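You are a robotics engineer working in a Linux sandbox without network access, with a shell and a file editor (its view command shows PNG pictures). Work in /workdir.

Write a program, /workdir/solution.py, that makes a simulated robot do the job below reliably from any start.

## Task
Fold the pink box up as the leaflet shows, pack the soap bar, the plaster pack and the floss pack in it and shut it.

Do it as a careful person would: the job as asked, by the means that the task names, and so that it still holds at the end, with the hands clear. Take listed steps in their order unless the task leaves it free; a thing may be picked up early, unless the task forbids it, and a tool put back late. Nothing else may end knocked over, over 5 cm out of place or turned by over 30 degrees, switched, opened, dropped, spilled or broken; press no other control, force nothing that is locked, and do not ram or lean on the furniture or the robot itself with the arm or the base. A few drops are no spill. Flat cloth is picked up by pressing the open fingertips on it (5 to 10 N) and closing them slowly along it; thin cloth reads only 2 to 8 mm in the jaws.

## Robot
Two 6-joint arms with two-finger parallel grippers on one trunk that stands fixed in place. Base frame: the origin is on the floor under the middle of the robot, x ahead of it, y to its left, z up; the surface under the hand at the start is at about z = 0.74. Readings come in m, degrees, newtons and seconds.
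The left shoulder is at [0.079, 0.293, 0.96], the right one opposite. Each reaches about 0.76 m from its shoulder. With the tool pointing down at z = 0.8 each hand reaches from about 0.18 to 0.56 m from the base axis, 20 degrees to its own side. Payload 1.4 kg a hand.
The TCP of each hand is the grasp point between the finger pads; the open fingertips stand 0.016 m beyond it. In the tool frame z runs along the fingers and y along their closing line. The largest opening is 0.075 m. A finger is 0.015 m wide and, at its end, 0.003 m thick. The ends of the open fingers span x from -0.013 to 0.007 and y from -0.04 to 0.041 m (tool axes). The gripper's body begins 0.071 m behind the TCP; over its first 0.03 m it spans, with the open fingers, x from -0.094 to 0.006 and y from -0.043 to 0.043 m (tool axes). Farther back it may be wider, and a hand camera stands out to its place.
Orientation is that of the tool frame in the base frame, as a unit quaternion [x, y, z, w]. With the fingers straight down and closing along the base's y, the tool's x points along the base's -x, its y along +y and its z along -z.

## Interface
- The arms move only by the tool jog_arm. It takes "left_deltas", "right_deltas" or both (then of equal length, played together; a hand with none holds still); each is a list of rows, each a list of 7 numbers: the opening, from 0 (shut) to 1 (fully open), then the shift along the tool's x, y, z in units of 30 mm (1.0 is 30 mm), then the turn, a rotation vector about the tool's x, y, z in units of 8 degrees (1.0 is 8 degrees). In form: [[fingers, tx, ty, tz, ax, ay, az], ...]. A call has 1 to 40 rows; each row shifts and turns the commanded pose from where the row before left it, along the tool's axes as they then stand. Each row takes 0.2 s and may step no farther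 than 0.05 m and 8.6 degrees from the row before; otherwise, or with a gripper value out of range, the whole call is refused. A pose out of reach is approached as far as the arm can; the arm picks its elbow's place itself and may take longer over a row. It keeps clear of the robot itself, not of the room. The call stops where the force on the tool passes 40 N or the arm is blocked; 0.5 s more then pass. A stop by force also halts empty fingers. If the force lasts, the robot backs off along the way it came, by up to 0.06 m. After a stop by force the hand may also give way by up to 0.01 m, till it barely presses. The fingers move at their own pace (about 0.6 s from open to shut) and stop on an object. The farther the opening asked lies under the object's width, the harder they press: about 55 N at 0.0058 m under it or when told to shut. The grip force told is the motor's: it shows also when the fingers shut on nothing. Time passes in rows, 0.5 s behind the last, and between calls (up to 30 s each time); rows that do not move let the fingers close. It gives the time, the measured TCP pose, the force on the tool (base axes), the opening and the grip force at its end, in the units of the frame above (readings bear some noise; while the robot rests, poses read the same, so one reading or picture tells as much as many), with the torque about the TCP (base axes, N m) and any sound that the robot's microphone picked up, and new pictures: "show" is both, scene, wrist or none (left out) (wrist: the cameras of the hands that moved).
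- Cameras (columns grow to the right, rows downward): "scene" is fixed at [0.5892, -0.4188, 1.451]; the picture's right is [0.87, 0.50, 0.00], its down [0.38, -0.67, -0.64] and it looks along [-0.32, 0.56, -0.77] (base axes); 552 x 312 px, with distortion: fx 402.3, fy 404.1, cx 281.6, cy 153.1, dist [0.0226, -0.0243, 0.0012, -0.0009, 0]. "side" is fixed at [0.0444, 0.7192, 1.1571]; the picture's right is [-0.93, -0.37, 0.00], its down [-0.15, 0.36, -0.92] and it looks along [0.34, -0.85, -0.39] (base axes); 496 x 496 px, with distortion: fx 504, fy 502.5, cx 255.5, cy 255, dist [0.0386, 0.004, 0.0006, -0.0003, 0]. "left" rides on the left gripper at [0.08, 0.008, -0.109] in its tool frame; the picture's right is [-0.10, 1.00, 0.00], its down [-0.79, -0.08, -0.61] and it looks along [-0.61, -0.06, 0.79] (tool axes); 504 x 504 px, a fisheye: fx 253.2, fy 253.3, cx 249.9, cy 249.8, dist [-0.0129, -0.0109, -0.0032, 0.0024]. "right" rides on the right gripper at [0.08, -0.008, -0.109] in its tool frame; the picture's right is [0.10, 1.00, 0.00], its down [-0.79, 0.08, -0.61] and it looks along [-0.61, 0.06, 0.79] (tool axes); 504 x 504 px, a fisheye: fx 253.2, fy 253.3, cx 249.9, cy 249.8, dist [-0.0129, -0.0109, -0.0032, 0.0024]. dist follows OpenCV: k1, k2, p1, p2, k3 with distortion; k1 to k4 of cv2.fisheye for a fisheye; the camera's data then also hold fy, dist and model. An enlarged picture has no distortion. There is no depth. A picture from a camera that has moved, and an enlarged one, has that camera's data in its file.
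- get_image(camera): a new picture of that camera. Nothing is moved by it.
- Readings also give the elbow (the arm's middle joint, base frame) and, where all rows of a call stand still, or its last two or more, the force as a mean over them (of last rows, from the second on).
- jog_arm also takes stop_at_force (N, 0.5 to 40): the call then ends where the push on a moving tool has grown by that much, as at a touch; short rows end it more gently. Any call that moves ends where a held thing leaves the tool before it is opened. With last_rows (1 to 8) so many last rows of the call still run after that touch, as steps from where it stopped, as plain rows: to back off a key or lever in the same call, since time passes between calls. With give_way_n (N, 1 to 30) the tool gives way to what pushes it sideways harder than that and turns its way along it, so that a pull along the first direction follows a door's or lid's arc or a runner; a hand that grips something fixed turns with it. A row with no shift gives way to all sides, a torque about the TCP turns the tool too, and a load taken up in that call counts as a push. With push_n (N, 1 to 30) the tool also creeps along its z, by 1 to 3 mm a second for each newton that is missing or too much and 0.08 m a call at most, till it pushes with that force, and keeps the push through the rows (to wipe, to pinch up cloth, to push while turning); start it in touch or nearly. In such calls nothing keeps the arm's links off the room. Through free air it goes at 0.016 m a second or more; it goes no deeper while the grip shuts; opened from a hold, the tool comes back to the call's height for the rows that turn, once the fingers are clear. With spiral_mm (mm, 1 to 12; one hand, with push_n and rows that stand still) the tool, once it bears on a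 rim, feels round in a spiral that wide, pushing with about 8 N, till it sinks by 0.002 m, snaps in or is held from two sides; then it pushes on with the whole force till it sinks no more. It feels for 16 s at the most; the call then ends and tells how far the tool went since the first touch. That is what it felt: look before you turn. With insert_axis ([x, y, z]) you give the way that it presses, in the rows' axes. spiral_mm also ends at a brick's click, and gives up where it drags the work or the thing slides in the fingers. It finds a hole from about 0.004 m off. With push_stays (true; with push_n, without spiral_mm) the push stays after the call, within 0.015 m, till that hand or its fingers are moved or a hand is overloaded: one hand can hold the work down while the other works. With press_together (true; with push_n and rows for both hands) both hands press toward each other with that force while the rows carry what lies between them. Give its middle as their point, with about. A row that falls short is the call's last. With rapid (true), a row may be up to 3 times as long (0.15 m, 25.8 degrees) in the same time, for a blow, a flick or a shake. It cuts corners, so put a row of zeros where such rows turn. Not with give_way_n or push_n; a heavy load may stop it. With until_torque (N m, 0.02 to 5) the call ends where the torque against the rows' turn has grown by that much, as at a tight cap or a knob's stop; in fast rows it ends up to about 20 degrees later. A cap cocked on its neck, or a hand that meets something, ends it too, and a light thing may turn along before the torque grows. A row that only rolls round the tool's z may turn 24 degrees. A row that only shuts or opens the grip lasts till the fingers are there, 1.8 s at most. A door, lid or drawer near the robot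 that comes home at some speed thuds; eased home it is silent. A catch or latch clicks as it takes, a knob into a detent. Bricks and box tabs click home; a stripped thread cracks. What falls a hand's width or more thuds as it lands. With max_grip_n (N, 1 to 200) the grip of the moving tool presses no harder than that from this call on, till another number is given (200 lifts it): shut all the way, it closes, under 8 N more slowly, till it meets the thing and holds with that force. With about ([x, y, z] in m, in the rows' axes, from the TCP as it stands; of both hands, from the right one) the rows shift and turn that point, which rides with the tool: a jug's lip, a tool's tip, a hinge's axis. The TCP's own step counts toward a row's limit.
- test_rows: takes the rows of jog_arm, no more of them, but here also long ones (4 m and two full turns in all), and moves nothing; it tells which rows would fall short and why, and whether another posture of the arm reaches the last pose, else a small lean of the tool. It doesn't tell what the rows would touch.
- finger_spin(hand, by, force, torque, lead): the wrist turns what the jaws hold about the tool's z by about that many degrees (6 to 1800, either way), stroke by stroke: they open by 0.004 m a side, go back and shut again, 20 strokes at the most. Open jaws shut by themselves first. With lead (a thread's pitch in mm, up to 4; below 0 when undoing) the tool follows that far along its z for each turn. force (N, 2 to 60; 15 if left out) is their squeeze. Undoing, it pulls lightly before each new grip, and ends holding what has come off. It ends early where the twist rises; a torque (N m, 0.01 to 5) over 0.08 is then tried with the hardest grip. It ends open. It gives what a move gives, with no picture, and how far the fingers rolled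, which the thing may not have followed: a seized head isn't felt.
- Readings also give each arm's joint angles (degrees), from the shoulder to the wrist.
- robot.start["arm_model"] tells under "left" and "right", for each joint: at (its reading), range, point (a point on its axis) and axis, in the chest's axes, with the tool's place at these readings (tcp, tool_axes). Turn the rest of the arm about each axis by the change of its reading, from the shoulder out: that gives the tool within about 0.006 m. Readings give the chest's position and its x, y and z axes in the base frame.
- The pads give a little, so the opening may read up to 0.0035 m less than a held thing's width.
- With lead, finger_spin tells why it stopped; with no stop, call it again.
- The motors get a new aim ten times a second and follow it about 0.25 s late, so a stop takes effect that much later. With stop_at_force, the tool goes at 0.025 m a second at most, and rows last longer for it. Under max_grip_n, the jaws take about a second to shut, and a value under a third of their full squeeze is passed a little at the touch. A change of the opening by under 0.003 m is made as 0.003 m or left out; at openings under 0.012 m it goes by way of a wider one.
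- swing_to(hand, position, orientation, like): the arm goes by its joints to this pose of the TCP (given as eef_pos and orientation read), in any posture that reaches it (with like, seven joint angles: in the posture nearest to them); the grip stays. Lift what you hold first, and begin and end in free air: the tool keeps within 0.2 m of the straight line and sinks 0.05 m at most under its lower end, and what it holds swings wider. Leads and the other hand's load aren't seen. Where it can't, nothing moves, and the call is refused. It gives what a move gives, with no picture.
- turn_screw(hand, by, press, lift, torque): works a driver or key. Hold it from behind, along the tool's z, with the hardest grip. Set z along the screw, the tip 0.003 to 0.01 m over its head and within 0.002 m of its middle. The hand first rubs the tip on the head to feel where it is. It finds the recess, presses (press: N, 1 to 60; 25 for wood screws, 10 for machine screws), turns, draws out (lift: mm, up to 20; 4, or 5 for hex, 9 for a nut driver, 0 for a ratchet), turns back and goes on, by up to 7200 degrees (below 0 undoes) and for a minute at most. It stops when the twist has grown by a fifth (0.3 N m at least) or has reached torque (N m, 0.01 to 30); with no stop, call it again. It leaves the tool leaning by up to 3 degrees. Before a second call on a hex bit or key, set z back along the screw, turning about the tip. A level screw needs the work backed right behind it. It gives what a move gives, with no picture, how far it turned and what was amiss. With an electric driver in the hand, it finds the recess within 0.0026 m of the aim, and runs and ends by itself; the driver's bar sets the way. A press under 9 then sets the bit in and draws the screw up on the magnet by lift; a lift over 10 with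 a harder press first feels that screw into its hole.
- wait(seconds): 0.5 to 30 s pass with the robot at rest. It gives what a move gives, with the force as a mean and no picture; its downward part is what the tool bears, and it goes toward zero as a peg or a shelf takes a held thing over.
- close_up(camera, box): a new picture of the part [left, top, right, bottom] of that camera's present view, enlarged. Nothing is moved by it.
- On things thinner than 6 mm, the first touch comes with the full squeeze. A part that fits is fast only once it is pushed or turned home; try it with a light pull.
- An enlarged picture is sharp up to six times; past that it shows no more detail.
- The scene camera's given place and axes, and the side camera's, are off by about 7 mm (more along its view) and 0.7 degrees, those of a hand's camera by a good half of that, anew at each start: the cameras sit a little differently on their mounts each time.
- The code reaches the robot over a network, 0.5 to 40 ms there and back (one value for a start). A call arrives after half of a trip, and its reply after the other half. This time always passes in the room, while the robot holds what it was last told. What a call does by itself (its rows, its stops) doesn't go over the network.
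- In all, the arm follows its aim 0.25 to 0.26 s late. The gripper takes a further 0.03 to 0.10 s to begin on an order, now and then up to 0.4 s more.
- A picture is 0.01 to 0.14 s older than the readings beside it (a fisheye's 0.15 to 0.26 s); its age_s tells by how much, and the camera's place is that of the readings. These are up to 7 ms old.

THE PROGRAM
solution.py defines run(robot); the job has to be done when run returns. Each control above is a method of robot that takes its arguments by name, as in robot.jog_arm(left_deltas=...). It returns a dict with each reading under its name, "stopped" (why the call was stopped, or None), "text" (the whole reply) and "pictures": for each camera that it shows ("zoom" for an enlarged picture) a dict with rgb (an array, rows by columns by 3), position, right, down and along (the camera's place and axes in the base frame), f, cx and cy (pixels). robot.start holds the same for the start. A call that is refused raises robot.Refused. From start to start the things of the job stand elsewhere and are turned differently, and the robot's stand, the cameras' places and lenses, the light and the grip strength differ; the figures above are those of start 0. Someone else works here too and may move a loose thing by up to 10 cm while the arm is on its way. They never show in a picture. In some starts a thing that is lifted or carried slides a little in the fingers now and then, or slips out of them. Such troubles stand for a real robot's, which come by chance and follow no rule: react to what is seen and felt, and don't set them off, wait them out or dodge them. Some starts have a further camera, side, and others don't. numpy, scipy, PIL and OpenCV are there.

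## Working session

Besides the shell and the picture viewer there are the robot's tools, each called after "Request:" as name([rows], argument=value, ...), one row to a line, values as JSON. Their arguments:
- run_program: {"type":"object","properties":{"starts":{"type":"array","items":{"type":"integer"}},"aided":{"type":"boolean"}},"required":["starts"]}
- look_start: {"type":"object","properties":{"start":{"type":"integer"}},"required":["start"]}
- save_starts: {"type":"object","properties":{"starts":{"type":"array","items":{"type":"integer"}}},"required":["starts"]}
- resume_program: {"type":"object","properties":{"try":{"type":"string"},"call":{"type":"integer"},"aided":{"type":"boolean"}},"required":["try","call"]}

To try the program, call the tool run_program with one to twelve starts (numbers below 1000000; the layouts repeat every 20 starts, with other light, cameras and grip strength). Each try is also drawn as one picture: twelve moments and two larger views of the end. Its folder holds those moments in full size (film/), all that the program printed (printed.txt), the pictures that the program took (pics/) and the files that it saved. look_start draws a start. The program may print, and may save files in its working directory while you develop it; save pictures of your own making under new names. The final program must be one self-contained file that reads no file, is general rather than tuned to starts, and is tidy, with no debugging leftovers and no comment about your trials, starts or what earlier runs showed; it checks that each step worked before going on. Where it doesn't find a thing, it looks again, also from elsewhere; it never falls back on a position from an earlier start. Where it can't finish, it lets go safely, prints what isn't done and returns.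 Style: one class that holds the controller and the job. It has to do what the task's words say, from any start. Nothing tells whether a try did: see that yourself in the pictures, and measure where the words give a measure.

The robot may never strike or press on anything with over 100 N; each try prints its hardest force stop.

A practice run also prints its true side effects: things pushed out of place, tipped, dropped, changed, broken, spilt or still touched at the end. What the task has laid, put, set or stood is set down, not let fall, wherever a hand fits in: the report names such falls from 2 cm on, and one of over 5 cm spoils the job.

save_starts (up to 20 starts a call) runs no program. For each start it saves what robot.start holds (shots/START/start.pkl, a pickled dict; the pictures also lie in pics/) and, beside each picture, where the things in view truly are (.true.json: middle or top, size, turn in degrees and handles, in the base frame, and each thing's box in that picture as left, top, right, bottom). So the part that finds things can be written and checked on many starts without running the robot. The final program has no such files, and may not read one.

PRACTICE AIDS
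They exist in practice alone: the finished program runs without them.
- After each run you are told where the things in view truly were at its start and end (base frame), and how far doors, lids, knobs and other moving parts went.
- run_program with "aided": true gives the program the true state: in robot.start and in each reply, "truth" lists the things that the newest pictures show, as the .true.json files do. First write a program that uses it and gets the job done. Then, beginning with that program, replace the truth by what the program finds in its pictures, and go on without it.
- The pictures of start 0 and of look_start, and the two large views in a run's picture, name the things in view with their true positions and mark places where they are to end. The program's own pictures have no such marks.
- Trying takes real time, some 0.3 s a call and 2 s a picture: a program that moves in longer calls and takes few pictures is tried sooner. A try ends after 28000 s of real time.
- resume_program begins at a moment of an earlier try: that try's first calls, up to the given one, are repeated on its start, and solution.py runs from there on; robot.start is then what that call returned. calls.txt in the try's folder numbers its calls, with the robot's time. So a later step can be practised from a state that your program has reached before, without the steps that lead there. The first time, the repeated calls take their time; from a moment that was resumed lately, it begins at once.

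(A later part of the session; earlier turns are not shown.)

```bash
cd /workdir && cat src/00_head.py src/10_arm.py
```

```text
"""Fold a roll-end postal box from its flat blank, pack three things in it and shut it.

Box frame: origin on the table under the middle of the base, y toward the lid, x toward the side that lies
farther from the robot. It is left-handed where the lid lies to the robot's right, so that the same moves
serve with the hands' parts swapped. Places in the box frame and openings are in mm, the room is in metres.
"""
from collections import namedtuple

import cv2
import numpy as np
from scipy.ndimage import map_coordinates
from scipy.spatial.transform import Rotation

MM = 0.001
HANDS = ("left", "right")
JOINTS = [0, 1, 3, 4, 5, 6]
OPENING = 75
CARD = 3 * MM
X, Y, UP = np.eye(3)
SIDE, END = {1: "far", -1: "near"}, {1: "back", -1: "front"}
COMPLIANCE = 1.1 / np.array([80, 80, 80, 10, 10, 10])


def mirrored(points):
    return [(-x, y) for x, y in reversed(points)]


def symmetric(half):
    return half + mirrored(half)


def blank_panels():
    """Name: (parent, point on the crease, crease direction, outline), in mm on the flat blank."""
    side = [(86.5, -78.3), (135.4, -78.3), (135.4, 78.3), (86.5, 78.3)]
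    front_ear = [(89.5, -137.7), (123.2, -137.7), (133.4, -118), (133.4, -78.3), (89.5, -78.3)]
    back_ear = [(89.5, 78.3), (133.4, 78.3), (133.4, 113.7), (123, 133.7), (89.5, 133.7)]
    wing = [(82.2, 136), (92.6, 139.5), (105.3, 151.3), (114.3, 164.6), (122.8, 181.6), (122.8, 260), (82.2, 277.3)]
    inner = [(29.5, -184.2), (32.5, -187.2), (62.5, -187.2), (65.5, -184.2), (80.7, -184.2), (83.5, -137.3)]
    return {
        "base": (None, (0, 0), (1, 0), symmetric([(86.5, -81.6), (86.5, 81.6)])),
        "far side": ("base", (86.5, 0), (0, -1), side),
        "near side": ("base", (-86.5, 0), (0, 1), mirrored(side)),
        "far front ear": ("far side", (0, -78.3), (-1, 0), front_ear),
        "near front ear": ("near side", (0, -78.3), (-1, 0), mirrored(front_ear)),
        "far back ear": ("far side", (0, 78.3), (1, 0), back_ear),
        "near back ear": ("near side", (0, 78.3), (1, 0), mirrored(back_ear)),
        "front wall": ("base", (0, -81.6), (-1, 0), symmetric([(88, -130.6), (88, -81.6)])),
        "wall top": ("front wall", (0, -130.6), (-1, 0), symmetric([(83.5, -137.3), (83.5, -130.6)])),
        "inner wall": ("wall top", (0, -137.3), (-1, 0), symmetric(inner)),
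        "back wall": ("base", (0, 81.6), (1, 0), symmetric([(86.5, 81.6), (86.5, 130.7)])),
        "lid": ("back wall", (0, 130.7), (1, 0), symmetric([(82.2, 130.7), (82.2, 283.6)])),
        "far wing": ("lid", (82.2, 0), (0, -1), wing),
        "near wing": ("lid", (-82.2, 0), (0, 1), mirrored(wing)),
        "flap": ("lid", (0, 283.6), (1, 0), symmetric([(76.7, 283.6), (65.2, 324)])),
    }


PANELS = blank_panels()
CREASES = list(PANELS)[1:]

# Fingertip paths that fold the front: y and z (mm), the hand's lean and roll, its opening, and its push along y and z (N).
HOOK = [(-165, 28, 0, 40, 0, 0.7, 0.7), (-156, 49, 0, 20, 0, 1.5, 0.5), (-137, 66, 0, -5, 0, 2.5, -0.5), (-119, 68, 0, -28, 0, 3.5, -2),
        (-103, 61, 0, -28, 0, 3.5, -2.5), (-97, 57, 0, -25, 0, 3, -3)]
ROLL = [(-150, 5, 0, 55, 75, 0, 0), (-128, 6, 0, 55, 75, 0.5, 1), (-119, 18, 0, 56, 75, 1.5, 2.5), (-111, 27, 0, 58, 75, 2, 2),
        (-101, 33, 0, 58, 75, 3, 1.5), (-90, 37, 0, 58, 75, 3.5, 0), (-80, 37, 0, 58, 75, 4, -1.5), (-80, 35, 0, 52, 56, 4, -3),
        (-80, 35, 0, 26, 46, 4, -5), (-80, 33, -4, 11, 39, 4, -7), (-81, 30, -12, 3, 32, 3, -7), (-82, 27, -20, 2, 23, 1.5, -5),
        (-83, 25, -24, 1, 14, 0, -4)]

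# Places in the estimator's state: the box, its creases, then the errors of each arm and fixed camera.
BOX, HANDED = slice(0, 4), 4
FOLD = {name: 5 + i for i, name in enumerate(CREASES)}
SHAPE = 5 + len(CREASES)
ARM_PRIOR = {
    "zero": [0.015, 0.015, 0.015, 0.02, 0.02, 0.05],
    "gain": [0.01] * 6,
    "sag": [0.0, 0.0015, 0.0015, 0.008, 0.01, 0.0],
    "play": [0.002, 0.001, 0.001, 0.002, 0.002, 0.003],
    "local": [0.002, 0.002, 0.003, 0.004, 0.004, 0.004],
    "foot": [0.002] * 3 + [0.004] * 3,
    "mount": [0.003] * 3 + [0.005] * 3,
}
ARM_SIZE = 6 * len(ARM_PRIOR)
ARM = {hand: {kind: slice(SHAPE + i * ARM_SIZE + 6 * j, SHAPE + i * ARM_SIZE + 6 * j + 6)
              for j, kind in enumerate(ARM_PRIOR)} for i, hand in enumerate(HANDS)}
FIXED = {name: slice(SHAPE + 2 * ARM_SIZE + 6 * i, SHAPE + 2 * ARM_SIZE + 6 * i + 6)
         for i, name in enumerate(("scene", "side"))}
STATES = SHAPE + 2 * ARM_SIZE + 12


# A true tool pose, an opening, and the (force, point) pairs that the hand is to press with there.
Aim = namedtuple("Aim", "pose width pushes")


class Failed(Exception):
    """A step of the job could not be done."""


def unit(v):
    return np.asarray(v, float) / np.linalg.norm(v)


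def skew(v):
    return np.array([[0, -v[2], v[1]], [v[2], 0, -v[0]], [-v[1], v[0], 0]])


def exp_turn(vector):
    """Rotation matrix of a rotation vector in radians."""
    return cv2.Rodrigues(np.asarray(vector, float))[0]


def log_turn(matrix):
    return Rotation.from_matrix(matrix).as_rotvec()


def turn(axis, degrees):
    return exp_turn(unit(axis) * np.radians(degrees))


def frame(position, rotation):
    pose = np.eye(4)
    pose[:3, :3], pose[:3, 3] = rotation, position
    return pose


def nudge(six):
    return frame(six[:3], exp_turn(six[3:]))


def carry(pose, points):
    return np.asarray(points, float) @ pose[:3, :3].T + pose[:3, 3]


def between(a, b, share):
    rotation = a[:3, :3] @ exp_turn(share * log_turn(a[:3, :3].T @ b[:3, :3]))
    return frame(a[:3, 3] + share * (b[:3, 3] - a[:3, 3]), rotation)


def gap(a, b):
    """Distance and angle between two poses."""
    return np.linalg.norm(a[:3, 3] - b[:3, 3]), np.degrees(np.linalg.norm(log_turn(a[:3, :3].T @ b[:3, :3])))


def stance(yaw=0, lean=0, roll=0):
    """Tool axes. At yaw 0 the jaws close along y, lean points the fingers toward x and roll toward y."""
    return turn(UP, yaw) @ turn(X, roll) @ turn(Y, -lean) @ np.diag([-1.0, 1.0, -1.0])


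def polar(degrees):
    return np.cos(np.radians(degrees)), np.sin(np.radians(degrees))


def given_camera(picture):
    axes = np.array([picture["right"], picture["down"], picture["along"]]).T
    return frame(picture["position"], Rotation.from_matrix(axes).as_matrix())


def project(picture, camera, points):
    """Pixels of points, for the lens of this picture standing at this pose."""
    x, y, z = np.moveaxis((points - camera[:3, 3]) @ camera[:3, :3], -1, 0)
    k = picture.get("dist")
    if picture.get("model") == "fisheye":
        radius = np.hypot(x, y) + 1e-12
        angle = np.arctan2(radius, z)
        scale = angle * np.polyval([k[3], k[2], k[1], k[0], 1], np.minimum(angle, 1.2) ** 2) / radius
        x, y = x * scale, y * scale
    else:
        x, y = x / np.maximum(z, MM), y / np.maximum(z, MM)
        if k is not None:
            r2 = np.minimum(x * x + y * y, 1.0)
            scale = np.polyval([k[4], k[1], k[0], 1], r2)
            x, y = (x * scale + 2 * k[2] * x * y + k[3] * (r2 + 2 * x * x),
                    y * scale + 2 * k[3] * x * y + k[2] * (r2 + 2 * y * y))
    return np.stack([picture["cx"] + picture["f"] * x, picture["cy"] + picture.get("fy", picture["f"]) * y], -1)


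def sample(image, pixels):
    return map_coordinates(image, [pixels[..., 1], pixels[..., 0]], order=1, cval=np.nan)


def box_frame(shape):
    return frame(shape[:3], exp_turn(UP * shape[3]) @ np.diag([np.sign(shape[HANDED]), 1, 1]))


def panel_poses(shape):
    """Pose of each panel (mapping flat-blank points to the room) and each crease's point and axis."""
    poses = {"base": box_frame(shape) @ frame(UP * CARD / 2, np.eye(3))}
    axes = {}
    for name in CREASES:
        parent, point, direction, _ = PANELS[name]
        point, direction = np.array([*point, 0]) * MM, np.array([*direction, 0.0])
        rotation = exp_turn(direction * shape[FOLD[name]])
        poses[name] = poses[parent] @ frame(point - rotation @ point, rotation)
        axes[name] = carry(poses[parent], point), poses[parent][:3, :3] @ direction * np.sign(shape[HANDED])
    return poses, axes


def crease_of(name):
    """A point on a panel's crease and the way out from it to the panel's edge, on the flat blank."""
    _, point, direction, _ = PANELS[name]
    return np.array([*point, 0.0]), np.cross(UP, [*direction, 0.0])


def outline(name):
    return np.array(PANELS[name][3], float) * MM


def on_panel(name, points, margin=0.0):
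    """Whether flat-blank points lie on the panel's convex hull, widened by the margin."""
    corners = cv2.convexHull(outline(name).astype(np.float32))[:, 0].astype(float)
    along = np.roll(corners, -1, 0) - corners
    outward = np.c_[along[:, 1], -along[:, 0]] / np.linalg.norm(along, axis=1)[:, None]
    return (points[..., :2] @ outward.T - (corners * outward).sum(1) < margin).all(-1)


def rim_samples(name, step=5 * MM):
    """Points along a panel's outline, their outward normals, and the panel (or "") creased on there."""
    corners = outline(name)
    relatives = [other for other in PANELS if PANELS[other][0] == name or other == PANELS[name][0]]
    points, normals = [], []
    for a, b in zip(corners, np.roll(corners, -1, 0)):
        length = np.linalg.norm(b - a)
        if length > 10 * MM:
            count = max(1, round((length - 5 * MM) / step))
            along = (b - a) / length
            for distance in 2.5 * MM + (np.arange(count) + 0.5) / count * (length - 5 * MM):
                points.append([*(a + along * distance), 0])
                normals.append([along[1], -along[0], 0])
    points, normals = np.array(points), np.array(normals)
    joined = np.full(len(points), "", object)
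    for other in relatives:
        joined[on_panel(other, points + 0.5 * MM * normals)] = other
    return points, normals, joined


RIMS = {name: rim_samples(name) for name in PANELS}


class BoxPacker:
    """Controller for the two arms, estimator of the box and of the arms' errors, and the job itself."""

    def __init__(self, robot):
        self.robot = robot
        self.reading = robot.start
        self.model = robot.start["arm_model"]
        self.chest = frame(robot.start["chest position"], np.array(robot.start["chest axes"]).T)
        self.command = {hand: self.read_pose(hand) for hand in HANDS}
        self.opening = {hand: OPENING for hand in HANDS}
        self.joints = {hand: self.read_joints(hand) for hand in HANDS}
        self.slack = {hand: np.zeros(6) for hand in HANDS}
        self.mount = {hand: np.linalg.inv(self.read_pose(hand)) @ given_camera(robot.start["pictures"][hand])
                      for hand in HANDS}
        self.state = np.zeros(STATES)
        spread = np.zeros(STATES)
        spread[BOX] = 0.01, 0.01, 0.003, 0.03
        for hand in HANDS:
            for kind, values in ARM_PRIOR.items():
                spread[ARM[hand][kind]] = values
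        for place in FIXED.values():
            spread[place] = [0.006] * 3 + [0.01] * 3
        self.covariance = np.diag(spread ** 2)

    # ---------------------------------------------------------------- kinematics

    def read_pose(self, hand):
        return frame(self.reading[hand + "_eef_pos"], Rotation.from_quat(self.reading[hand + "_orientation"]).as_matrix())

    def read_joints(self, hand):
        return np.radians(self.reading[hand + "_joint angles"])[JOINTS]

    def forward(self, hand, joints):
        """Tool pose, and a point on and the direction of each joint's axis."""
        model = self.model[hand]
        pose, points, axes = self.chest, [], []
        for angle, j in zip(joints, JOINTS):
            point, axis = np.array(model["point"][j]), unit(model["axis"][j])
            points.append(carry(pose, point))
            axes.append(pose[:3, :3] @ axis)
            rotation = exp_turn(axis * (angle - np.radians(model["at"][j])))
            pose = pose @ frame(point - rotation @ point, rotation)
        return pose @ frame(model["tcp"], np.array(model["tool_axes"]).T), np.array(points), np.array(axes)

    def inverse(self, hand, pose, seed):
        """Joint angles near the seed that give the pose; None where there are none."""
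        joints = np.array(seed)
        for _ in range(25):
            now, points, axes = self.forward(hand, joints)
            miss = np.r_[pose[:3, 3] - now[:3, 3], log_turn(pose[:3, :3] @ now[:3, :3].T)]
            if np.abs(miss).max() < 2e-4:
                return joints
            jacobian = np.vstack([np.cross(axes, now[:3, 3] - points).T, axes.T])
            step = np.linalg.solve(jacobian.T @ jacobian + 1e-5 * np.eye(6), jacobian.T @ miss)
            joints = joints + step * min(1.0, 0.5 / np.abs(step).max())
        return None

    def joint_room(self, hand, joints):
        """Degrees left to the nearest joint limit; the stretched elbow counts as one."""
        if joints is None:
            return -90.0
        low, high = np.array(self.model[hand]["range"], float)[JOINTS].T
        low[2] = max(low[2], 20.0)
        return min((np.degrees(joints) - low).min(), (high - np.degrees(joints)).min())

    def error_factors(self, hand, joints):
        """What each kind of joint error is multiplied by in this posture."""
        tool, points, axes = self.forward(hand, joints)
        masses = [(1.4, points[1:3].mean(0)), (1.0, points[2:4].mean(0)), (0.45, points[4]), (0.4, points[5]),
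                  (0.7, carry(tool, [-0.04, 0, -0.1]))]
        torque = np.array([sum(mass * 9.81 * np.cross(UP, centre - points[j]) @ axes[j]
                               for mass, centre in masses[max(j - 1, 0):]) for j in range(6)])
        middle = np.radians([35, 35, 90, 35, 90, 0])
        return {"zero": np.ones(6), "gain": joints - middle, "sag": torque - [0, 10, 5, 0, 0, 0],
                "play": self.slack[hand], "local": np.ones(6)}

    def true_tool(self, hand, joints, about=None):
        """Where the tool truly is at these joint readings.

        With about (a point in the tool frame) also the derivative of its shift and turn by the state.
        """
        places, factors = ARM[hand], self.error_factors(hand, joints)
        tool, points, axes = self.forward(hand, joints + sum(self.state[places[k]] * f for k, f in factors.items()))
        foot = frame(points[0], np.eye(3))
        tool = foot @ nudge(self.state[places["foot"]]) @ np.linalg.inv(foot) @ tool
        if about is None:
            return tool
        point = carry(tool, about)
        by_joint = np.vstack([np.cross(axes, point - points).T, axes.T])
        derivative = np.zeros((6, STATES))
        for kind, factor in factors.items():
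            derivative[:, places[kind]] = by_joint * factor
        derivative[:, places["foot"]] = np.block([[np.eye(3), -skew(point - points[0])], [np.zeros((3, 3)), np.eye(3)]])
        return tool, derivative

    def tool(self, hand):
        return self.true_tool(hand, self.joints[hand])

    def as_read(self, hand, pose, seed):
        """The reading, and its joint angles, at which the tool truly stands at this pose."""
        aim, joints = pose, seed
        for _ in range(2):
            joints = self.inverse(hand, aim, joints)
            if joints is None:
                return aim, None
            aim = pose @ np.linalg.inv(self.true_tool(hand, joints)) @ self.forward(hand, joints)[0]
        return aim, self.inverse(hand, aim, joints)

    def travelled(self, hand, joints):
        """Note a change of posture: the gears' play goes to one side, and local errors are forgotten."""
        change = joints - self.joints[hand]
        self.joints[hand] = joints
        self.slack[hand] = np.clip(self.slack[hand] - change / 0.005, -1, 1)
        place, keep = ARM[hand]["local"], np.exp(-np.linalg.norm(change) / 1.0)
        self.state[place] *= keep
        self.covariance[place] *= keep
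        self.covariance[:, place] *= keep
        self.covariance[place, place] += np.diag((1 - keep ** 2) * np.square(ARM_PRIOR["local"]))

    def reach(self, hand, pose):
        """Joint angles for a true pose, whatever the arm's present posture; None where there are none."""
        foot = self.forward(hand, self.joints[hand])[1][0]
        bearing = np.arctan2(pose[1, 3] - foot[1], pose[0, 3] - foot[0])
        twist = (bearing - np.arctan2(-pose[1, 0], -pose[0, 0]) + np.pi) % (2 * np.pi) - np.pi
        side = 1 if hand == "right" else -1
        joints = self.as_read(hand, pose, [side * bearing, 0.6, 1.6, 0.6, 1.6, side * twist])[1]
        return joints if self.joint_room(hand, joints) > 2 else None

    def leaning(self, hand, pose):
        """The pose, leaned away from the arm's foot by as little as brings it within reach."""
        across = np.cross(pose[:3, 3] - self.forward(hand, self.joints[hand])[1][0], UP)
        for lean in (0, 5, 10, 15, 20, 25, 30, 40, 50, -10, -20):
            leaned = frame(pose[:3, 3], turn(across, lean) @ pose[:3, :3])
            if self.reach(hand, leaned) is not None:
                return leaned
        raise Failed(f"the {hand} arm cannot reach {np.round(pose[:3, 3], 3)}")

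    # ---------------------------------------------------------------- motion

    def take_reading(self, reply):
        self.reading = reply
        for hand in HANDS:
            joints = self.inverse(hand, self.read_pose(hand), self.read_joints(hand))
            self.travelled(hand, self.read_joints(hand) if joints is None else joints)

    def wait(self, seconds):
        self.take_reading(self.robot.wait(seconds=seconds))

    def jog(self, steps, **options):
        """Command each hand's list of (pose as read, opening), one a row. Returns whether all rows ran."""
        for first in range(0, len(next(iter(steps.values()))), 40):
            rows = {hand: [] for hand in steps}
            for hand in steps:
                for pose, width in steps[hand][first:first + 40]:
                    step = np.linalg.inv(self.command[hand]) @ pose
                    shift, twist = step[:3, 3], log_turn(step[:3, :3])
                    rows[hand].append([float(v) for v in (width / OPENING, *(shift / 0.03), *(np.degrees(twist) / 8))])
                    self.command[hand], self.opening[hand] = self.command[hand] @ nudge(np.r_[shift, twist]), width
            reply = self.robot.jog_arm(**{hand + "_deltas": rows[hand] for hand in steps}, **options)
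            self.take_reading(reply)
            if reply["stopped"] or "out of reach" in reply["text"]:
                self.command.update({hand: self.read_pose(hand) for hand in steps})
                return False
        return True

    def command_for(self, hand, aim):
        """The command under which the soft joints come to rest at the aim, pressing as it asks."""
        pose, joints = self.as_read(hand, aim.pose, self.joints[hand])
        if self.joint_room(hand, joints) < 0.5:
            raise Failed(f"the {hand} arm cannot reach {np.round(aim.pose[:3, 3], 3)}")
        self.travelled(hand, joints)
        if not aim.pushes:
            return pose
        _, points, axes = self.forward(hand, joints)
        torque = sum(np.cross(axes, point - points) @ force for force, point in aim.pushes)
        return self.forward(hand, joints + torque * COMPLIANCE)[0]

    def move_both(self, plans, pace=30, **options):
        """Take the hands through their aims together, along straight lines, by at most pace (mm) a row."""
        steps = {hand: [(self.command[hand], self.opening[hand])] for hand in plans}
        for aims in zip(*plans.values()):
            legs = {hand: (*steps[hand][-1], self.command_for(hand, aim), aim.width) for hand, aim in zip(plans, aims)}
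            gaps = np.array([gap(start, end) for start, _, end, _ in legs.values()])
            count = max(1, int(np.ceil((gaps / [pace * MM, 8]).max())))
            for hand, (start, first, end, last) in legs.items():
                steps[hand] += [(between(start, end, share), last if min(first, last) == 0 else first + share * (last - first))
                                for share in np.arange(1, count + 1) / count]
        return self.jog({hand: rows[1:] for hand, rows in steps.items()}, **options)

    def move(self, hand, aims, pace=30, **options):
        return self.move_both({hand: aims}, pace, **options)

    def settle(self, hand, aim, within=0.7 * MM):
        """Work against the joints' friction until the tool rests at the aim."""
        for _ in range(3):
            miss = aim.pose[:3, 3] - self.tool(hand)[:3, 3]
            if np.linalg.norm(miss) < within:
                return
            shifted = frame(np.clip(miss, -6 * MM, 6 * MM), np.eye(3)) @ self.command[hand]
            self.jog({hand: [(shifted, self.opening[hand])]})

    def follow(self, hand, aims, pace=6):
        """Go through the aims one by one, making up at each for what the load held the tool back at the last."""
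        offset = np.zeros(3)
        for aim in aims:
            self.move(hand, [aim._replace(pose=frame(offset, np.eye(3)) @ aim.pose)], pace)
            offset = np.clip(offset + 0.7 * (aim.pose[:3, 3] - self.tool(hand)[:3, 3]), -15 * MM, 15 * MM)

    def jaws(self, hand, width, force=200):
        """Open or shut the fingers, squeezing with no more than the force. Returns the opening reached."""
        self.jog({hand: [(self.command[hand], width)]}, max_grip_n=force)
        return self.width(hand)

    def width(self, hand):
        return self.reading[hand + "_width"] / MM

    def raised(self, hand, pose, height):
        rise = max(0.0, self.state[2] + height * MM - pose[2, 3])
        return self.leaning(hand, frame(UP * rise, np.eye(3)) @ pose)

    def travel(self, hand, aim, height=120):
        """Go up to the height, across by the joints, and down to the aim."""
        here = self.tool(hand)
        start, end = self.raised(hand, here, height), self.raised(hand, aim.pose, height)
        first, last = self.reach(hand, start), self.reach(hand, end)
        count = max(1, int(np.ceil(np.abs(last - first).max() / 0.25)))
        across = [self.true_tool(hand, first + (last - first) * k / count) for k in range(1, count + 1)]
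        aims = [Aim(start, self.opening[hand], ())] + [Aim(pose, aim.width, ()) for pose in across] + [aim]
        if not self.move(hand, aims, 45):
            raise Failed(f"the {hand} arm was stopped on its way")

    def ease(self, hand, rise=20):
        """Stop pressing where the hand now is, then lift it."""
        here = self.tool(hand)
        self.move(hand, [Aim(frame(UP * up * MM, np.eye(3)) @ here, self.opening[hand], ()) for up in (3, rise)], 20)

    def park(self, hand, height=120):
        side = 1 if hand == "left" else -1
        pose = frame([0.29, side * 0.36, self.state[2] + 0.24], stance(-side * 45, 5))
        self.travel(hand, Aim(pose, self.opening[hand], ()), height)

    def aim(self, point, axes, width=0, finger=0, force=None, other_force=None):
        """Aim that puts a fingertip (1 or -1; 0 for their middle) at a point of the box frame.

        That fingertip presses with the force, and the opposite one with the other force.
        """
        box, point = box_frame(self.state), np.array(point, float)
        tip = np.array([2, finger * width / 2, 15.5])
        pose = box @ frame((point - axes @ tip) * MM, axes) @ np.diag([1, np.sign(self.state[HANDED]), 1, 1])
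        places = (force, point), (other_force, point - axes[:, 1] * finger * width)
        return Aim(pose, width, [(box[:3, :3] @ push, carry(box, at * MM)) for push, at in places if push is not None])

    def hand_at(self, end):
        """The hand on the side of the box's lid (1) or of its front (-1)."""
        return "left" if end * np.cos(self.state[3]) > 0 else "right"

    def within_reach(self, hand, aims):
        return all(self.reach(hand, aim.pose) is not None for aim in aims)

    def fingertip(self, hand, finger=0):
        """Where a fingertip is in the box frame."""
        tip = np.array([2, np.sign(self.state[HANDED]) * finger * self.width(hand) / 2, 15.5]) * MM
        return carry(np.linalg.inv(box_frame(self.state)) @ self.tool(hand), tip) / MM
```

```bash
cd /workdir && cat src/20_see.py src/30_fold.py
```

```text
    # ---------------------------------------------------------------- estimation

    def absorb(self, derivative, miss, noise):
        """Kalman update with measurements that miss their prediction by this much."""
        spread = derivative @ self.covariance @ derivative.T + np.diag(np.square(noise) * np.ones(len(miss)))
        gain = np.linalg.solve(spread, derivative @ self.covariance).T
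        self.state += gain @ miss
        self.covariance -= gain @ spread @ gain.T

    def expect(self, name, degrees, doubt):
        """Forget what was known of a crease, and take it to stand within doubt of these degrees."""
        place = FOLD[name]
        self.state[place] = np.radians(degrees)
        self.covariance[place], self.covariance[:, place] = 0, 0
        self.covariance[place, place] = np.radians(doubt) ** 2

    def unsettle(self, shift, degrees):
        """Allow for the box having been moved by about that much."""
        self.covariance[BOX, BOX] += np.diag([shift * MM, shift * MM, 0, np.radians(degrees)]) ** 2

    def angle(self, name):
        return np.degrees(self.state[FOLD[name]])

    def camera(self, name, picture):
        """A camera's true pose, and the derivative of its shift and turn by the state."""
        if name in FIXED:
            given, error = given_camera(picture), self.state[FIXED[name]]
            derivative = np.zeros((6, STATES))
            derivative[:, FIXED[name]] = np.eye(6)
            return frame(given[:3, 3] + error[:3], exp_turn(error[3:]) @ given[:3, :3]), derivative
        mount = self.mount[name] @ nudge(self.state[ARM[name]["mount"]])
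        tool, derivative = self.true_tool(name, self.joints[name], about=mount[:3, 3])
        pose = tool @ mount
        derivative[:, ARM[name]["mount"]] = np.kron(np.eye(2), pose[:3, :3])
        return pose, derivative

    def find_fingertips(self, hand, picture):
        """Learn how the hand's camera sits on its mount from where it shows the open fingertips."""
        bright = picture["rgb"].max(-1).astype(np.float32)
        along, across = np.arange(-26, 16, 0.25), np.arange(-18, 18, 0.25)
        place = ARM[hand]["mount"]
        for side in (-1, 1):
            tip = np.array([4.5 * MM, side * (self.reading[hand + "_width"] / 2 + 1.2 * MM), 16.5 * MM])
            mount = self.mount[hand] @ nudge(self.state[place])
            pixel = project(picture, mount, tip)
            ahead = unit(pixel - project(picture, mount, tip + np.array([0, side, -10]) * MM))
            aside = np.array([-ahead[1], ahead[0]])
            patch = sample(bright, pixel + along[:, None, None] * ahead + across[None, :, None] * aside)
            dark, light = np.percentile(patch, [4, 70])
            labels = cv2.connectedComponents((patch < (dark + light) / 2).astype(np.uint8))[1]
            if light < 1.6 * dark or not labels[0].any():
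                continue
            finger = labels == np.bincount(labels[0][labels[0] > 0]).argmax()
            end = np.nonzero(finger.any(1))[0].max()
            near_end = finger[max(end - 12, 0):end - 4]
            if end < 20 or end > len(along) - 4 or near_end.sum(1).max() > 40:
                continue
            seen = pixel + along[end] * ahead + (near_end * across).sum() / near_end.sum() * aside
            derivative = np.zeros((2, STATES))
            derivative[:, place] = np.array([project(picture, mount @ nudge(1e-4 * e), tip) - pixel for e in np.eye(6)]).T / 1e-4
            self.absorb(derivative, seen - pixel, 0.5)

    def visible_rims(self, shape, camera):
        """Sample points on the rims of the panels' faces that the camera sees."""
        poses, _ = panel_poses(shape)
        eye = camera[:3, 3]
        parts = []
        for index, (name, (points, normals, joined)) in enumerate(RIMS.items()):
            facing = np.sign(carry(np.linalg.inv(poses[name]), eye)[2])
            keep = joined == ""
            parts.append((np.full(keep.sum(), index), points[keep] + facing * CARD / 2 * UP, normals[keep]))
        owner, points, normals = (np.concatenate(column) for column in zip(*parts))
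        stack = np.array(list(poses.values()))[owner]
        room = np.einsum("nij,nj->ni", stack[:, :3, :3], points) + stack[:, :3, 3]
        seen = np.ones(len(owner), bool)
        for index, name in enumerate(PANELS):
            back = np.linalg.inv(poses[name])
            local, origin = carry(back, room), carry(back, eye)
            behind = (local[:, 2] * np.sign(origin[2]) < -CARD) & (owner != index)
            share = local[:, 2] / (local[:, 2] - origin[2] + 1e-12)
            seen &= ~(behind & on_panel(name, local + share[:, None] * (origin - local), 1.5 * MM))
        return owner[seen], points[seen], normals[seen]

    @staticmethod
    def rim_pixels(picture, camera, shape, owner, points):
        """Pixels of panel points and their derivative by the camera's pose and the box's shape."""
        poses, axes = panel_poses(shape)
        stack = np.array(list(poses.values()))[owner]
        room = np.einsum("nij,nj->ni", stack[:, :3, :3], points) + stack[:, :3, 3]
        pixels = project(picture, camera, room)
        by_point = np.stack([project(picture, camera, room + 1e-5 * e) - pixels for e in np.eye(3)], -1) / 1e-5
        motion = np.zeros((len(room), 3, 6 + SHAPE))
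        motion[:, :, :3], motion[:, :, 6:9] = -np.eye(3), np.eye(3)
        for k, e in enumerate(np.eye(3)):
            motion[:, :, 3 + k] = -np.cross(e, room - camera[:3, 3])
        motion[:, :, 9] = np.cross(UP, room - shape[:3])
        for index, name in enumerate(PANELS):
            rows = owner == index
            while name != "base":
                motion[rows, :, 6 + FOLD[name]] = np.cross(axes[name][1], room[rows] - axes[name][0])
                name = PANELS[name][0]
        return pixels, by_point @ motion

    @staticmethod
    def match_rims(layers, pixels, normals, reach):
        """Offset along each normal of the step from pink card to something else; nan where none shows."""
        offsets = np.arange(-reach - 4, reach + 4.01, 0.5)
        pinkness, light, redness = (sample(layer, pixels[:, None] + normals[:, None] * offsets[:, None]) for layer in layers)
        fits = (pinkness[:, :-16] > 0.07) & (pinkness[:, 16:] < 0.05) & (light[:, 16:] > 0.65 * light[:, :-16])
        step = np.nan_to_num(np.where(fits, redness[:, 6:-10] - redness[:, 10:-6], 0))
        rows, best = np.arange(len(step)), step.argmax(1)
        inside = np.clip(best, 1, step.shape[1] - 2)
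        a, b, c = (step[rows, inside + k] for k in (-1, 0, 1))
        fine = np.clip(0.5 * (a - c) / np.minimum(a - 2 * b + c, -1e-6), -0.5, 0.5)
        return np.where((b > 8) & (best == inside), offsets[8:-8][inside] + 0.5 * fine, np.nan)

    def fit_picture(self, name, picture):
        """Fit the box's outline to a picture and update the state. Returns how many rim points agreed."""
        rgb = cv2.GaussianBlur(picture["rgb"].astype(np.float32), (0, 0), 0.7)
        redness = rgb[..., 0] - rgb[..., 1]
        layers = redness / (rgb[..., 0] + rgb[..., 1] + 20), rgb.mean(-1), redness
        start, derivative = self.camera(name, picture)
        link = np.vstack([derivative, np.eye(SHAPE, STATES)])
        prior = link @ self.covariance @ link.T + np.diag([0.0003 ** 2] * 3 + [0.001 ** 2] * 3 + [1e-10] * SHAPE)
        firmness = np.linalg.inv(prior)
        change = np.zeros(6 + SHAPE)

        def placed():
            return frame(start[:3, 3] + change[:3], exp_turn(change[3:6]) @ start[:3, :3]), self.state[:SHAPE] + change[6:]

        for reach in (30, 20, 12, 6, 4, 3):
            camera, shape = placed()
            owner, points, outward = self.visible_rims(shape, camera)
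            pixels, _ = self.rim_pixels(picture, camera, shape, owner, points)
            along = self.rim_pixels(picture, camera, shape, owner, points + MM * np.cross(UP, outward))[0] - pixels
            out = self.rim_pixels(picture, camera, shape, owner, points + MM * outward)[0] - pixels
            normals = np.c_[along[:, 1], -along[:, 0]] / (np.linalg.norm(along, axis=1)[:, None] + 1e-9)
            normals *= np.sign((normals * out).sum(1))[:, None]
            found = self.match_rims(layers, pixels, normals, reach)
            good = np.isfinite(found)
            if good.sum() < 20:
                return 0
            owner, points, normals, targets = owner[good], points[good], normals[good], (pixels + found[:, None] * normals)[good]
            for _ in range(4):
                pixels, slope = self.rim_pixels(picture, *placed(), owner, points)
                miss, slope = ((targets - pixels) * normals).sum(1), np.einsum("ni,nij->nj", normals, slope)
                width = max(0.7, reach / 5)
                weight = 1 / (1 + (miss / width) ** 2) / (1.5 * width) ** 2
                evidence = slope.T @ (slope * weight[:, None])
                change += np.linalg.solve(evidence + firmness, slope.T @ (weight * miss) - firmness @ change)
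        gain = self.covariance @ link.T @ firmness
        self.state += gain @ change
        self.covariance -= gain @ (prior - np.linalg.inv(evidence + firmness)) @ gain.T
        self.covariance = (self.covariance + self.covariance.T) / 2
        return int((np.abs(miss) < 1).sum())

    def look(self, name, fingertips=False):
        picture = self.robot.get_image(camera=name)["pictures"][name]
        if fingertips:
            self.find_fingertips(name, picture)
        self.fit_picture(name, picture)
        return picture


    # ---------------------------------------------------------------- folding

    def calibrate(self):
        """Show the blank to each hand's camera from the postures in which the hand will work."""
        views = [((20, 30, 105), 40, 15), ((0, 60, 55), 90, 25), ((-50, -20, 55), 90, 20), ((60, 0, 55), 80, 30), ((0, 40, 65), 0, 10)]
        for end in (1, -1):
            self.park(self.hand_at(end))
        for end in (1, -1):
            hand = self.hand_at(end)
            for number, ((x, y, z), yaw, lean) in enumerate(views):
                aim = self.aim((x, end * y, z), stance(-end * yaw, lean), OPENING)
                self.travel(hand, aim._replace(pose=self.leaning(hand, aim.pose)), 60)
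                self.look(hand, fingertips=number < 3)
            self.park(hand)

    def press_on(self, hand, x, y, axes, force=25):
        """Hold the card down on the table with the shut fingers."""
        self.travel(hand, self.aim((x, y, 18), axes))
        self.move(hand, [self.aim((x, y, 3), axes), self.aim((x, y, 3), axes, force=-force * UP)], 10)

    def pinch_lift(self, hand, name, edge, yaw, width, least_lean):
        """Pinch a lying panel's edge against a fingertip pressed on the card, and roll the hand to lift it."""
        outward = crease_of(name)[1]
        outer = round(outward @ turn(UP, yaw) @ Y)
        outside = edge + 4 * outward
        inside = outside - width * outward + 3 * UP
        for lean in range(least_lean, 35, 5):
            if self.within_reach(hand, [self.aim(inside, stance(yaw, lean, outer * roll), width, -outer) for roll in (-3, 34)]):
                break
        level = stance(yaw, lean, -outer * 2.8)
        self.travel(hand, self.aim(outside + 14 * UP, level, width, outer))
        self.look(hand)
        poised = self.aim(outside + 7 * UP, level, width, outer)
        self.move(hand, [poised])
        self.settle(hand, poised)
        self.move(hand, [self.aim(outside, level, width, outer, -3 * UP), self.aim(inside, level, width, -outer, -22 * UP, -6 * UP)], 6)
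        width = self.jaws(hand, 2, 17)
        inside = np.r_[self.fingertip(hand, -outer)[:2], 3]
        rolled = [self.aim(inside, stance(yaw, lean, outer * roll), width, -outer, -26 * UP, 4 * UP) for roll in (10, 18, 26, 34)]
        self.move(hand, [aim._replace(width=2) for aim in rolled], 10)
        self.wait(1)
        self.move(hand, [self.aim(inside + 2 * UP, stance(yaw, lean, outer * 34), width, -outer)._replace(width=2)])
        self.jaws(hand, width + 4)
        self.ease(hand, 40)

    def folded(self, name, point):
        """Where a point of the flat blank now is in the box frame."""
        return carry(np.linalg.inv(box_frame(self.state)) @ panel_poses(self.state)[0][name], np.multiply(point, MM)) / MM

    def start_fold(self, hand, names, edge, yaw, width=62, least_lean=0):
        """Pinch up the lying panels, of which the last bears the edge, until the edge stays off the table."""
        outer = round(crease_of(names[-1])[1] @ turn(UP, yaw) @ Y)
        for _ in range(5):
            self.pinch_lift(hand, names[-1], edge, yaw, width, least_lean)
            for name in names:
                self.expect(name, self.angle(name) + 8 / len(names), 10 / len(names))
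            self.unsettle(3, 1)
            self.travel(hand, self.aim(edge + 45 * UP, stance(yaw, 25), OPENING, outer), 50)
            self.look(hand)
            if self.folded(names[-1], edge)[2] > 11:
                return
        raise Failed(f"the {names[-1]} does not come off the table")

    def overfold(self, hand, name, edge, yaw, top=148, lean=28):
        """Push a started panel over past upright with the pad of the outer finger, so that its crease sets."""
        point, outward = crease_of(name)
        length = (edge - point) @ outward
        hinge = edge - length * outward
        outer, axes = round(outward @ turn(UP, yaw) @ Y), stance(yaw, lean)

        def pad(angle, clear=0.0, push=0.0):
            c, s = polar(angle)
            if angle <= 90:
                out, height = 1.5 + length * c, max(length * s - 10, 3)
            else:
                out, height = (length - 10) * c + 1.5 * s, 1.5 + (length - 10) * s - 1.5 * c
            preload = np.clip((70 - angle) / 30, 0, 1)
            force = push * (c * UP - s * outward - preload * (c * outward + s * UP))
            return self.aim(hinge + (out + clear) * outward + height * UP, axes, OPENING, outer, force)

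        self.travel(hand, pad(self.angle(name), 9))
        self.look(hand)
        self.move(hand, [pad(angle, 0, 4) for angle in np.r_[np.arange(self.angle(name), top - 5, 15), top]], 6)
        self.wait(4)
        self.move(hand, [pad(angle) for angle in np.linspace(top, 85, 4)] + [pad(85, 18)], 8)
        self.expect(name, 0.65 * (min(top, 132) - 10), 8)

    def raise_side(self, side):
        """Fold the far (1) or the near (-1) side up."""
        name = SIDE[side] + " side"
        end = -1
        pusher, holder = self.hand_at(end), self.hand_at(-end)
        edge = np.array([side * 135.4, end * 55, 0])
        self.start_fold(pusher, [name], edge, -end * 90)
        self.press_on(holder, side * 15, -end * 52, stance(end * 90, 33))
        self.overfold(pusher, name, edge, -end * 90)
        self.ease(holder)
        self.unsettle(2, 1)
        self.look(pusher)
        self.park(holder)
        if self.angle(name) < 65:
            raise Failed(f"the {name} does not stay up")
        return pusher

    def on_side(self, side, along, height):
        """The point of a side wall's plane at this height."""
        c, s = polar(self.angle(SIDE[side] + " side"))
        return np.array([side * (86.5 + (height - 1.5) * c / s), along, height])

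    def grip_wall(self, hand, point, axes, force=25, width=36):
        """Take a standing wall between the fingers."""
        self.travel(hand, self.aim(point - 40 * axes[:, 2], axes, width))
        self.move(hand, [self.aim(point, axes, width)], 15)
        self.settle(hand, self.aim(point, axes, width), 1.5 * MM)
        if self.jaws(hand, 0, force) < 0.8:
            raise Failed("the wall is not between the fingers")

    def grip_side(self, hand, side, end, along, lean):
        point, axes = self.on_side(side, end * along, 24), stance(-end * 90, lean, -end * side * (88 - self.angle(SIDE[side] + " side")))
        self.grip_wall(hand, point, axes)
        return point, axes

    def hold_upright(self, hand, side, along, axes, force=15):
        """Grip a side so that it stands square, and press the box onto the table by it."""
        point = np.array([side * 86.5, along, 20])
        self.grip_wall(hand, point, axes, 40, 52)
        self.move(hand, [self.aim(point, axes, force=-force * UP)], 8)

    def let_go(self, hand, width=36, back=45):
        """Open the fingers and draw them back along their length."""
        self.jaws(hand, width)
        self.move(hand, [Aim(self.tool(hand) @ frame(-back * MM * UP, np.eye(3)), width, ())], 20)

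    def slide_box(self, hand, point, axes, place):
        """Slide the box, which the hand holds at the point, to a place (x, y, yaw)."""
        start, path = self.state[[0, 1, 3]], []
        change = np.subtract(place, start)
        change[2] = (change[2] + np.pi) % (2 * np.pi) - np.pi
        for share in np.linspace(0, 1, 7):
            self.state[[0, 1, 3]] = start + share * change
            path.append(self.aim(point + 2 * UP, axes))
        self.move(hand, path + [self.aim(point, axes)], 12)
        self.unsettle(4, 2)

    def fold_sides(self):
        first = 1 if self.state[0] < 0.36 else -1
        hand = self.raise_side(first)
        end = 1 if hand == self.hand_at(1) else -1
        handed = np.sign(self.state[HANDED])
        place = max(0.365, self.state[0] - 0.09), -0.03 if handed > 0 else 0.07, 0 if handed > 0 else np.pi
        self.slide_box(hand, *self.grip_side(hand, first, end, 20, 10), place)
        self.let_go(hand)
        self.look(hand)
        self.raise_side(-first)

    def fold_ear(self, side, end):
        """Sweep an ear inward past square with the shut fingers, while the other hand holds its wall."""
        name = f"{SIDE[side]} {END[end]} ear"
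        sweeper, holder = self.hand_at(end), self.hand_at(-end)
        hinge, axes = self.on_side(side, end * 78.3, 27), stance(-end * 90, 33)

        def tip(angle, clear, push=0.0):
            c, s = polar(angle)
            along, ahead = np.array([-side * s, end * c, 0]), np.array([-side * c, -end * s, 0])
            return self.aim(hinge + 38 * along - clear * ahead, axes, force=push * ahead)

        self.travel(sweeper, tip(self.angle(name), 22), 80)
        self.grip_side(holder, side, -end, 52, 34)
        self.move(sweeper, [tip(angle, 6, 1.5) for angle in np.r_[np.arange(self.angle(name), 145, 20), 152]], 8)
        self.wait(3)
        self.move(sweeper, [tip(135, 8), tip(110, 12)], 10)
        self.ease(sweeper, 55)
        self.let_go(holder)
        self.expect(name, 85, 10)
        self.unsettle(2, 1)
        self.look(sweeper)

    def fold_ears(self):
        for side in (1, -1):
            for end in (1, -1):
                self.fold_ear(side, end)

    def trace(self, hand, finger, x, path):
        """Lead a fingertip through a table of places in a plane across the front wall."""
        rows = [[np.interp(place, range(len(path)), column) for column in np.transpose(path)] for place in np.arange(0, len(path) - 0.9, 0.5)]
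        self.follow(hand, [self.aim((x, y, z), stance(0, lean, roll), width, finger, ahead * Y + up * UP)
                           for y, z, lean, roll, width, ahead, up in rows])

    def hook_inner_wall(self, hand, x=-18):
        """Get under the inner wall's edge and push it over, leaning on the edge so that the front wall stays low."""
        edge = self.folded("inner wall", (x, -184.2, 0))[1]
        scoop = stance(0, 0, 40)
        start = self.aim((x, edge - 10, 5), scoop)
        self.travel(hand, start, 70)
        self.settle(hand, start)
        self.move(hand, [self.aim((x, edge - 8, 2), scoop, force=-UP), self.aim((x, edge + 11, 3), scoop, force=Y)], 6)
        self.trace(hand, 1, x, HOOK)
        self.wait(2)
        self.move(hand, [self.aim((x, y, z), stance(0, 0, -15)) for y, z in ((-125, 66), (-155, 70), (-165, 100))], 10)

    def roll_front(self, hand, x=-58):
        """Keep the front wall up with one finger, and press the inner wall over the ears with the other."""
        y, z, _, roll = ROLL[0][:4]
        self.move(hand, [self.aim((x, y - 20, z + up), stance(0, 0, roll), OPENING, -1) for up in (70, 5)])
        self.trace(hand, -1, x, ROLL)

    def fold_front(self):
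        roller, holder = self.hand_at(-1), self.hand_at(1)
        self.start_fold(roller, ["wall top", "inner wall"], np.array([0, -184.2, 0]), 0, 69, 20)
        self.hold_upright(holder, -1, 45, stance(-90, 34, 3), 20)
        self.hook_inner_wall(roller)
        self.roll_front(roller)
```

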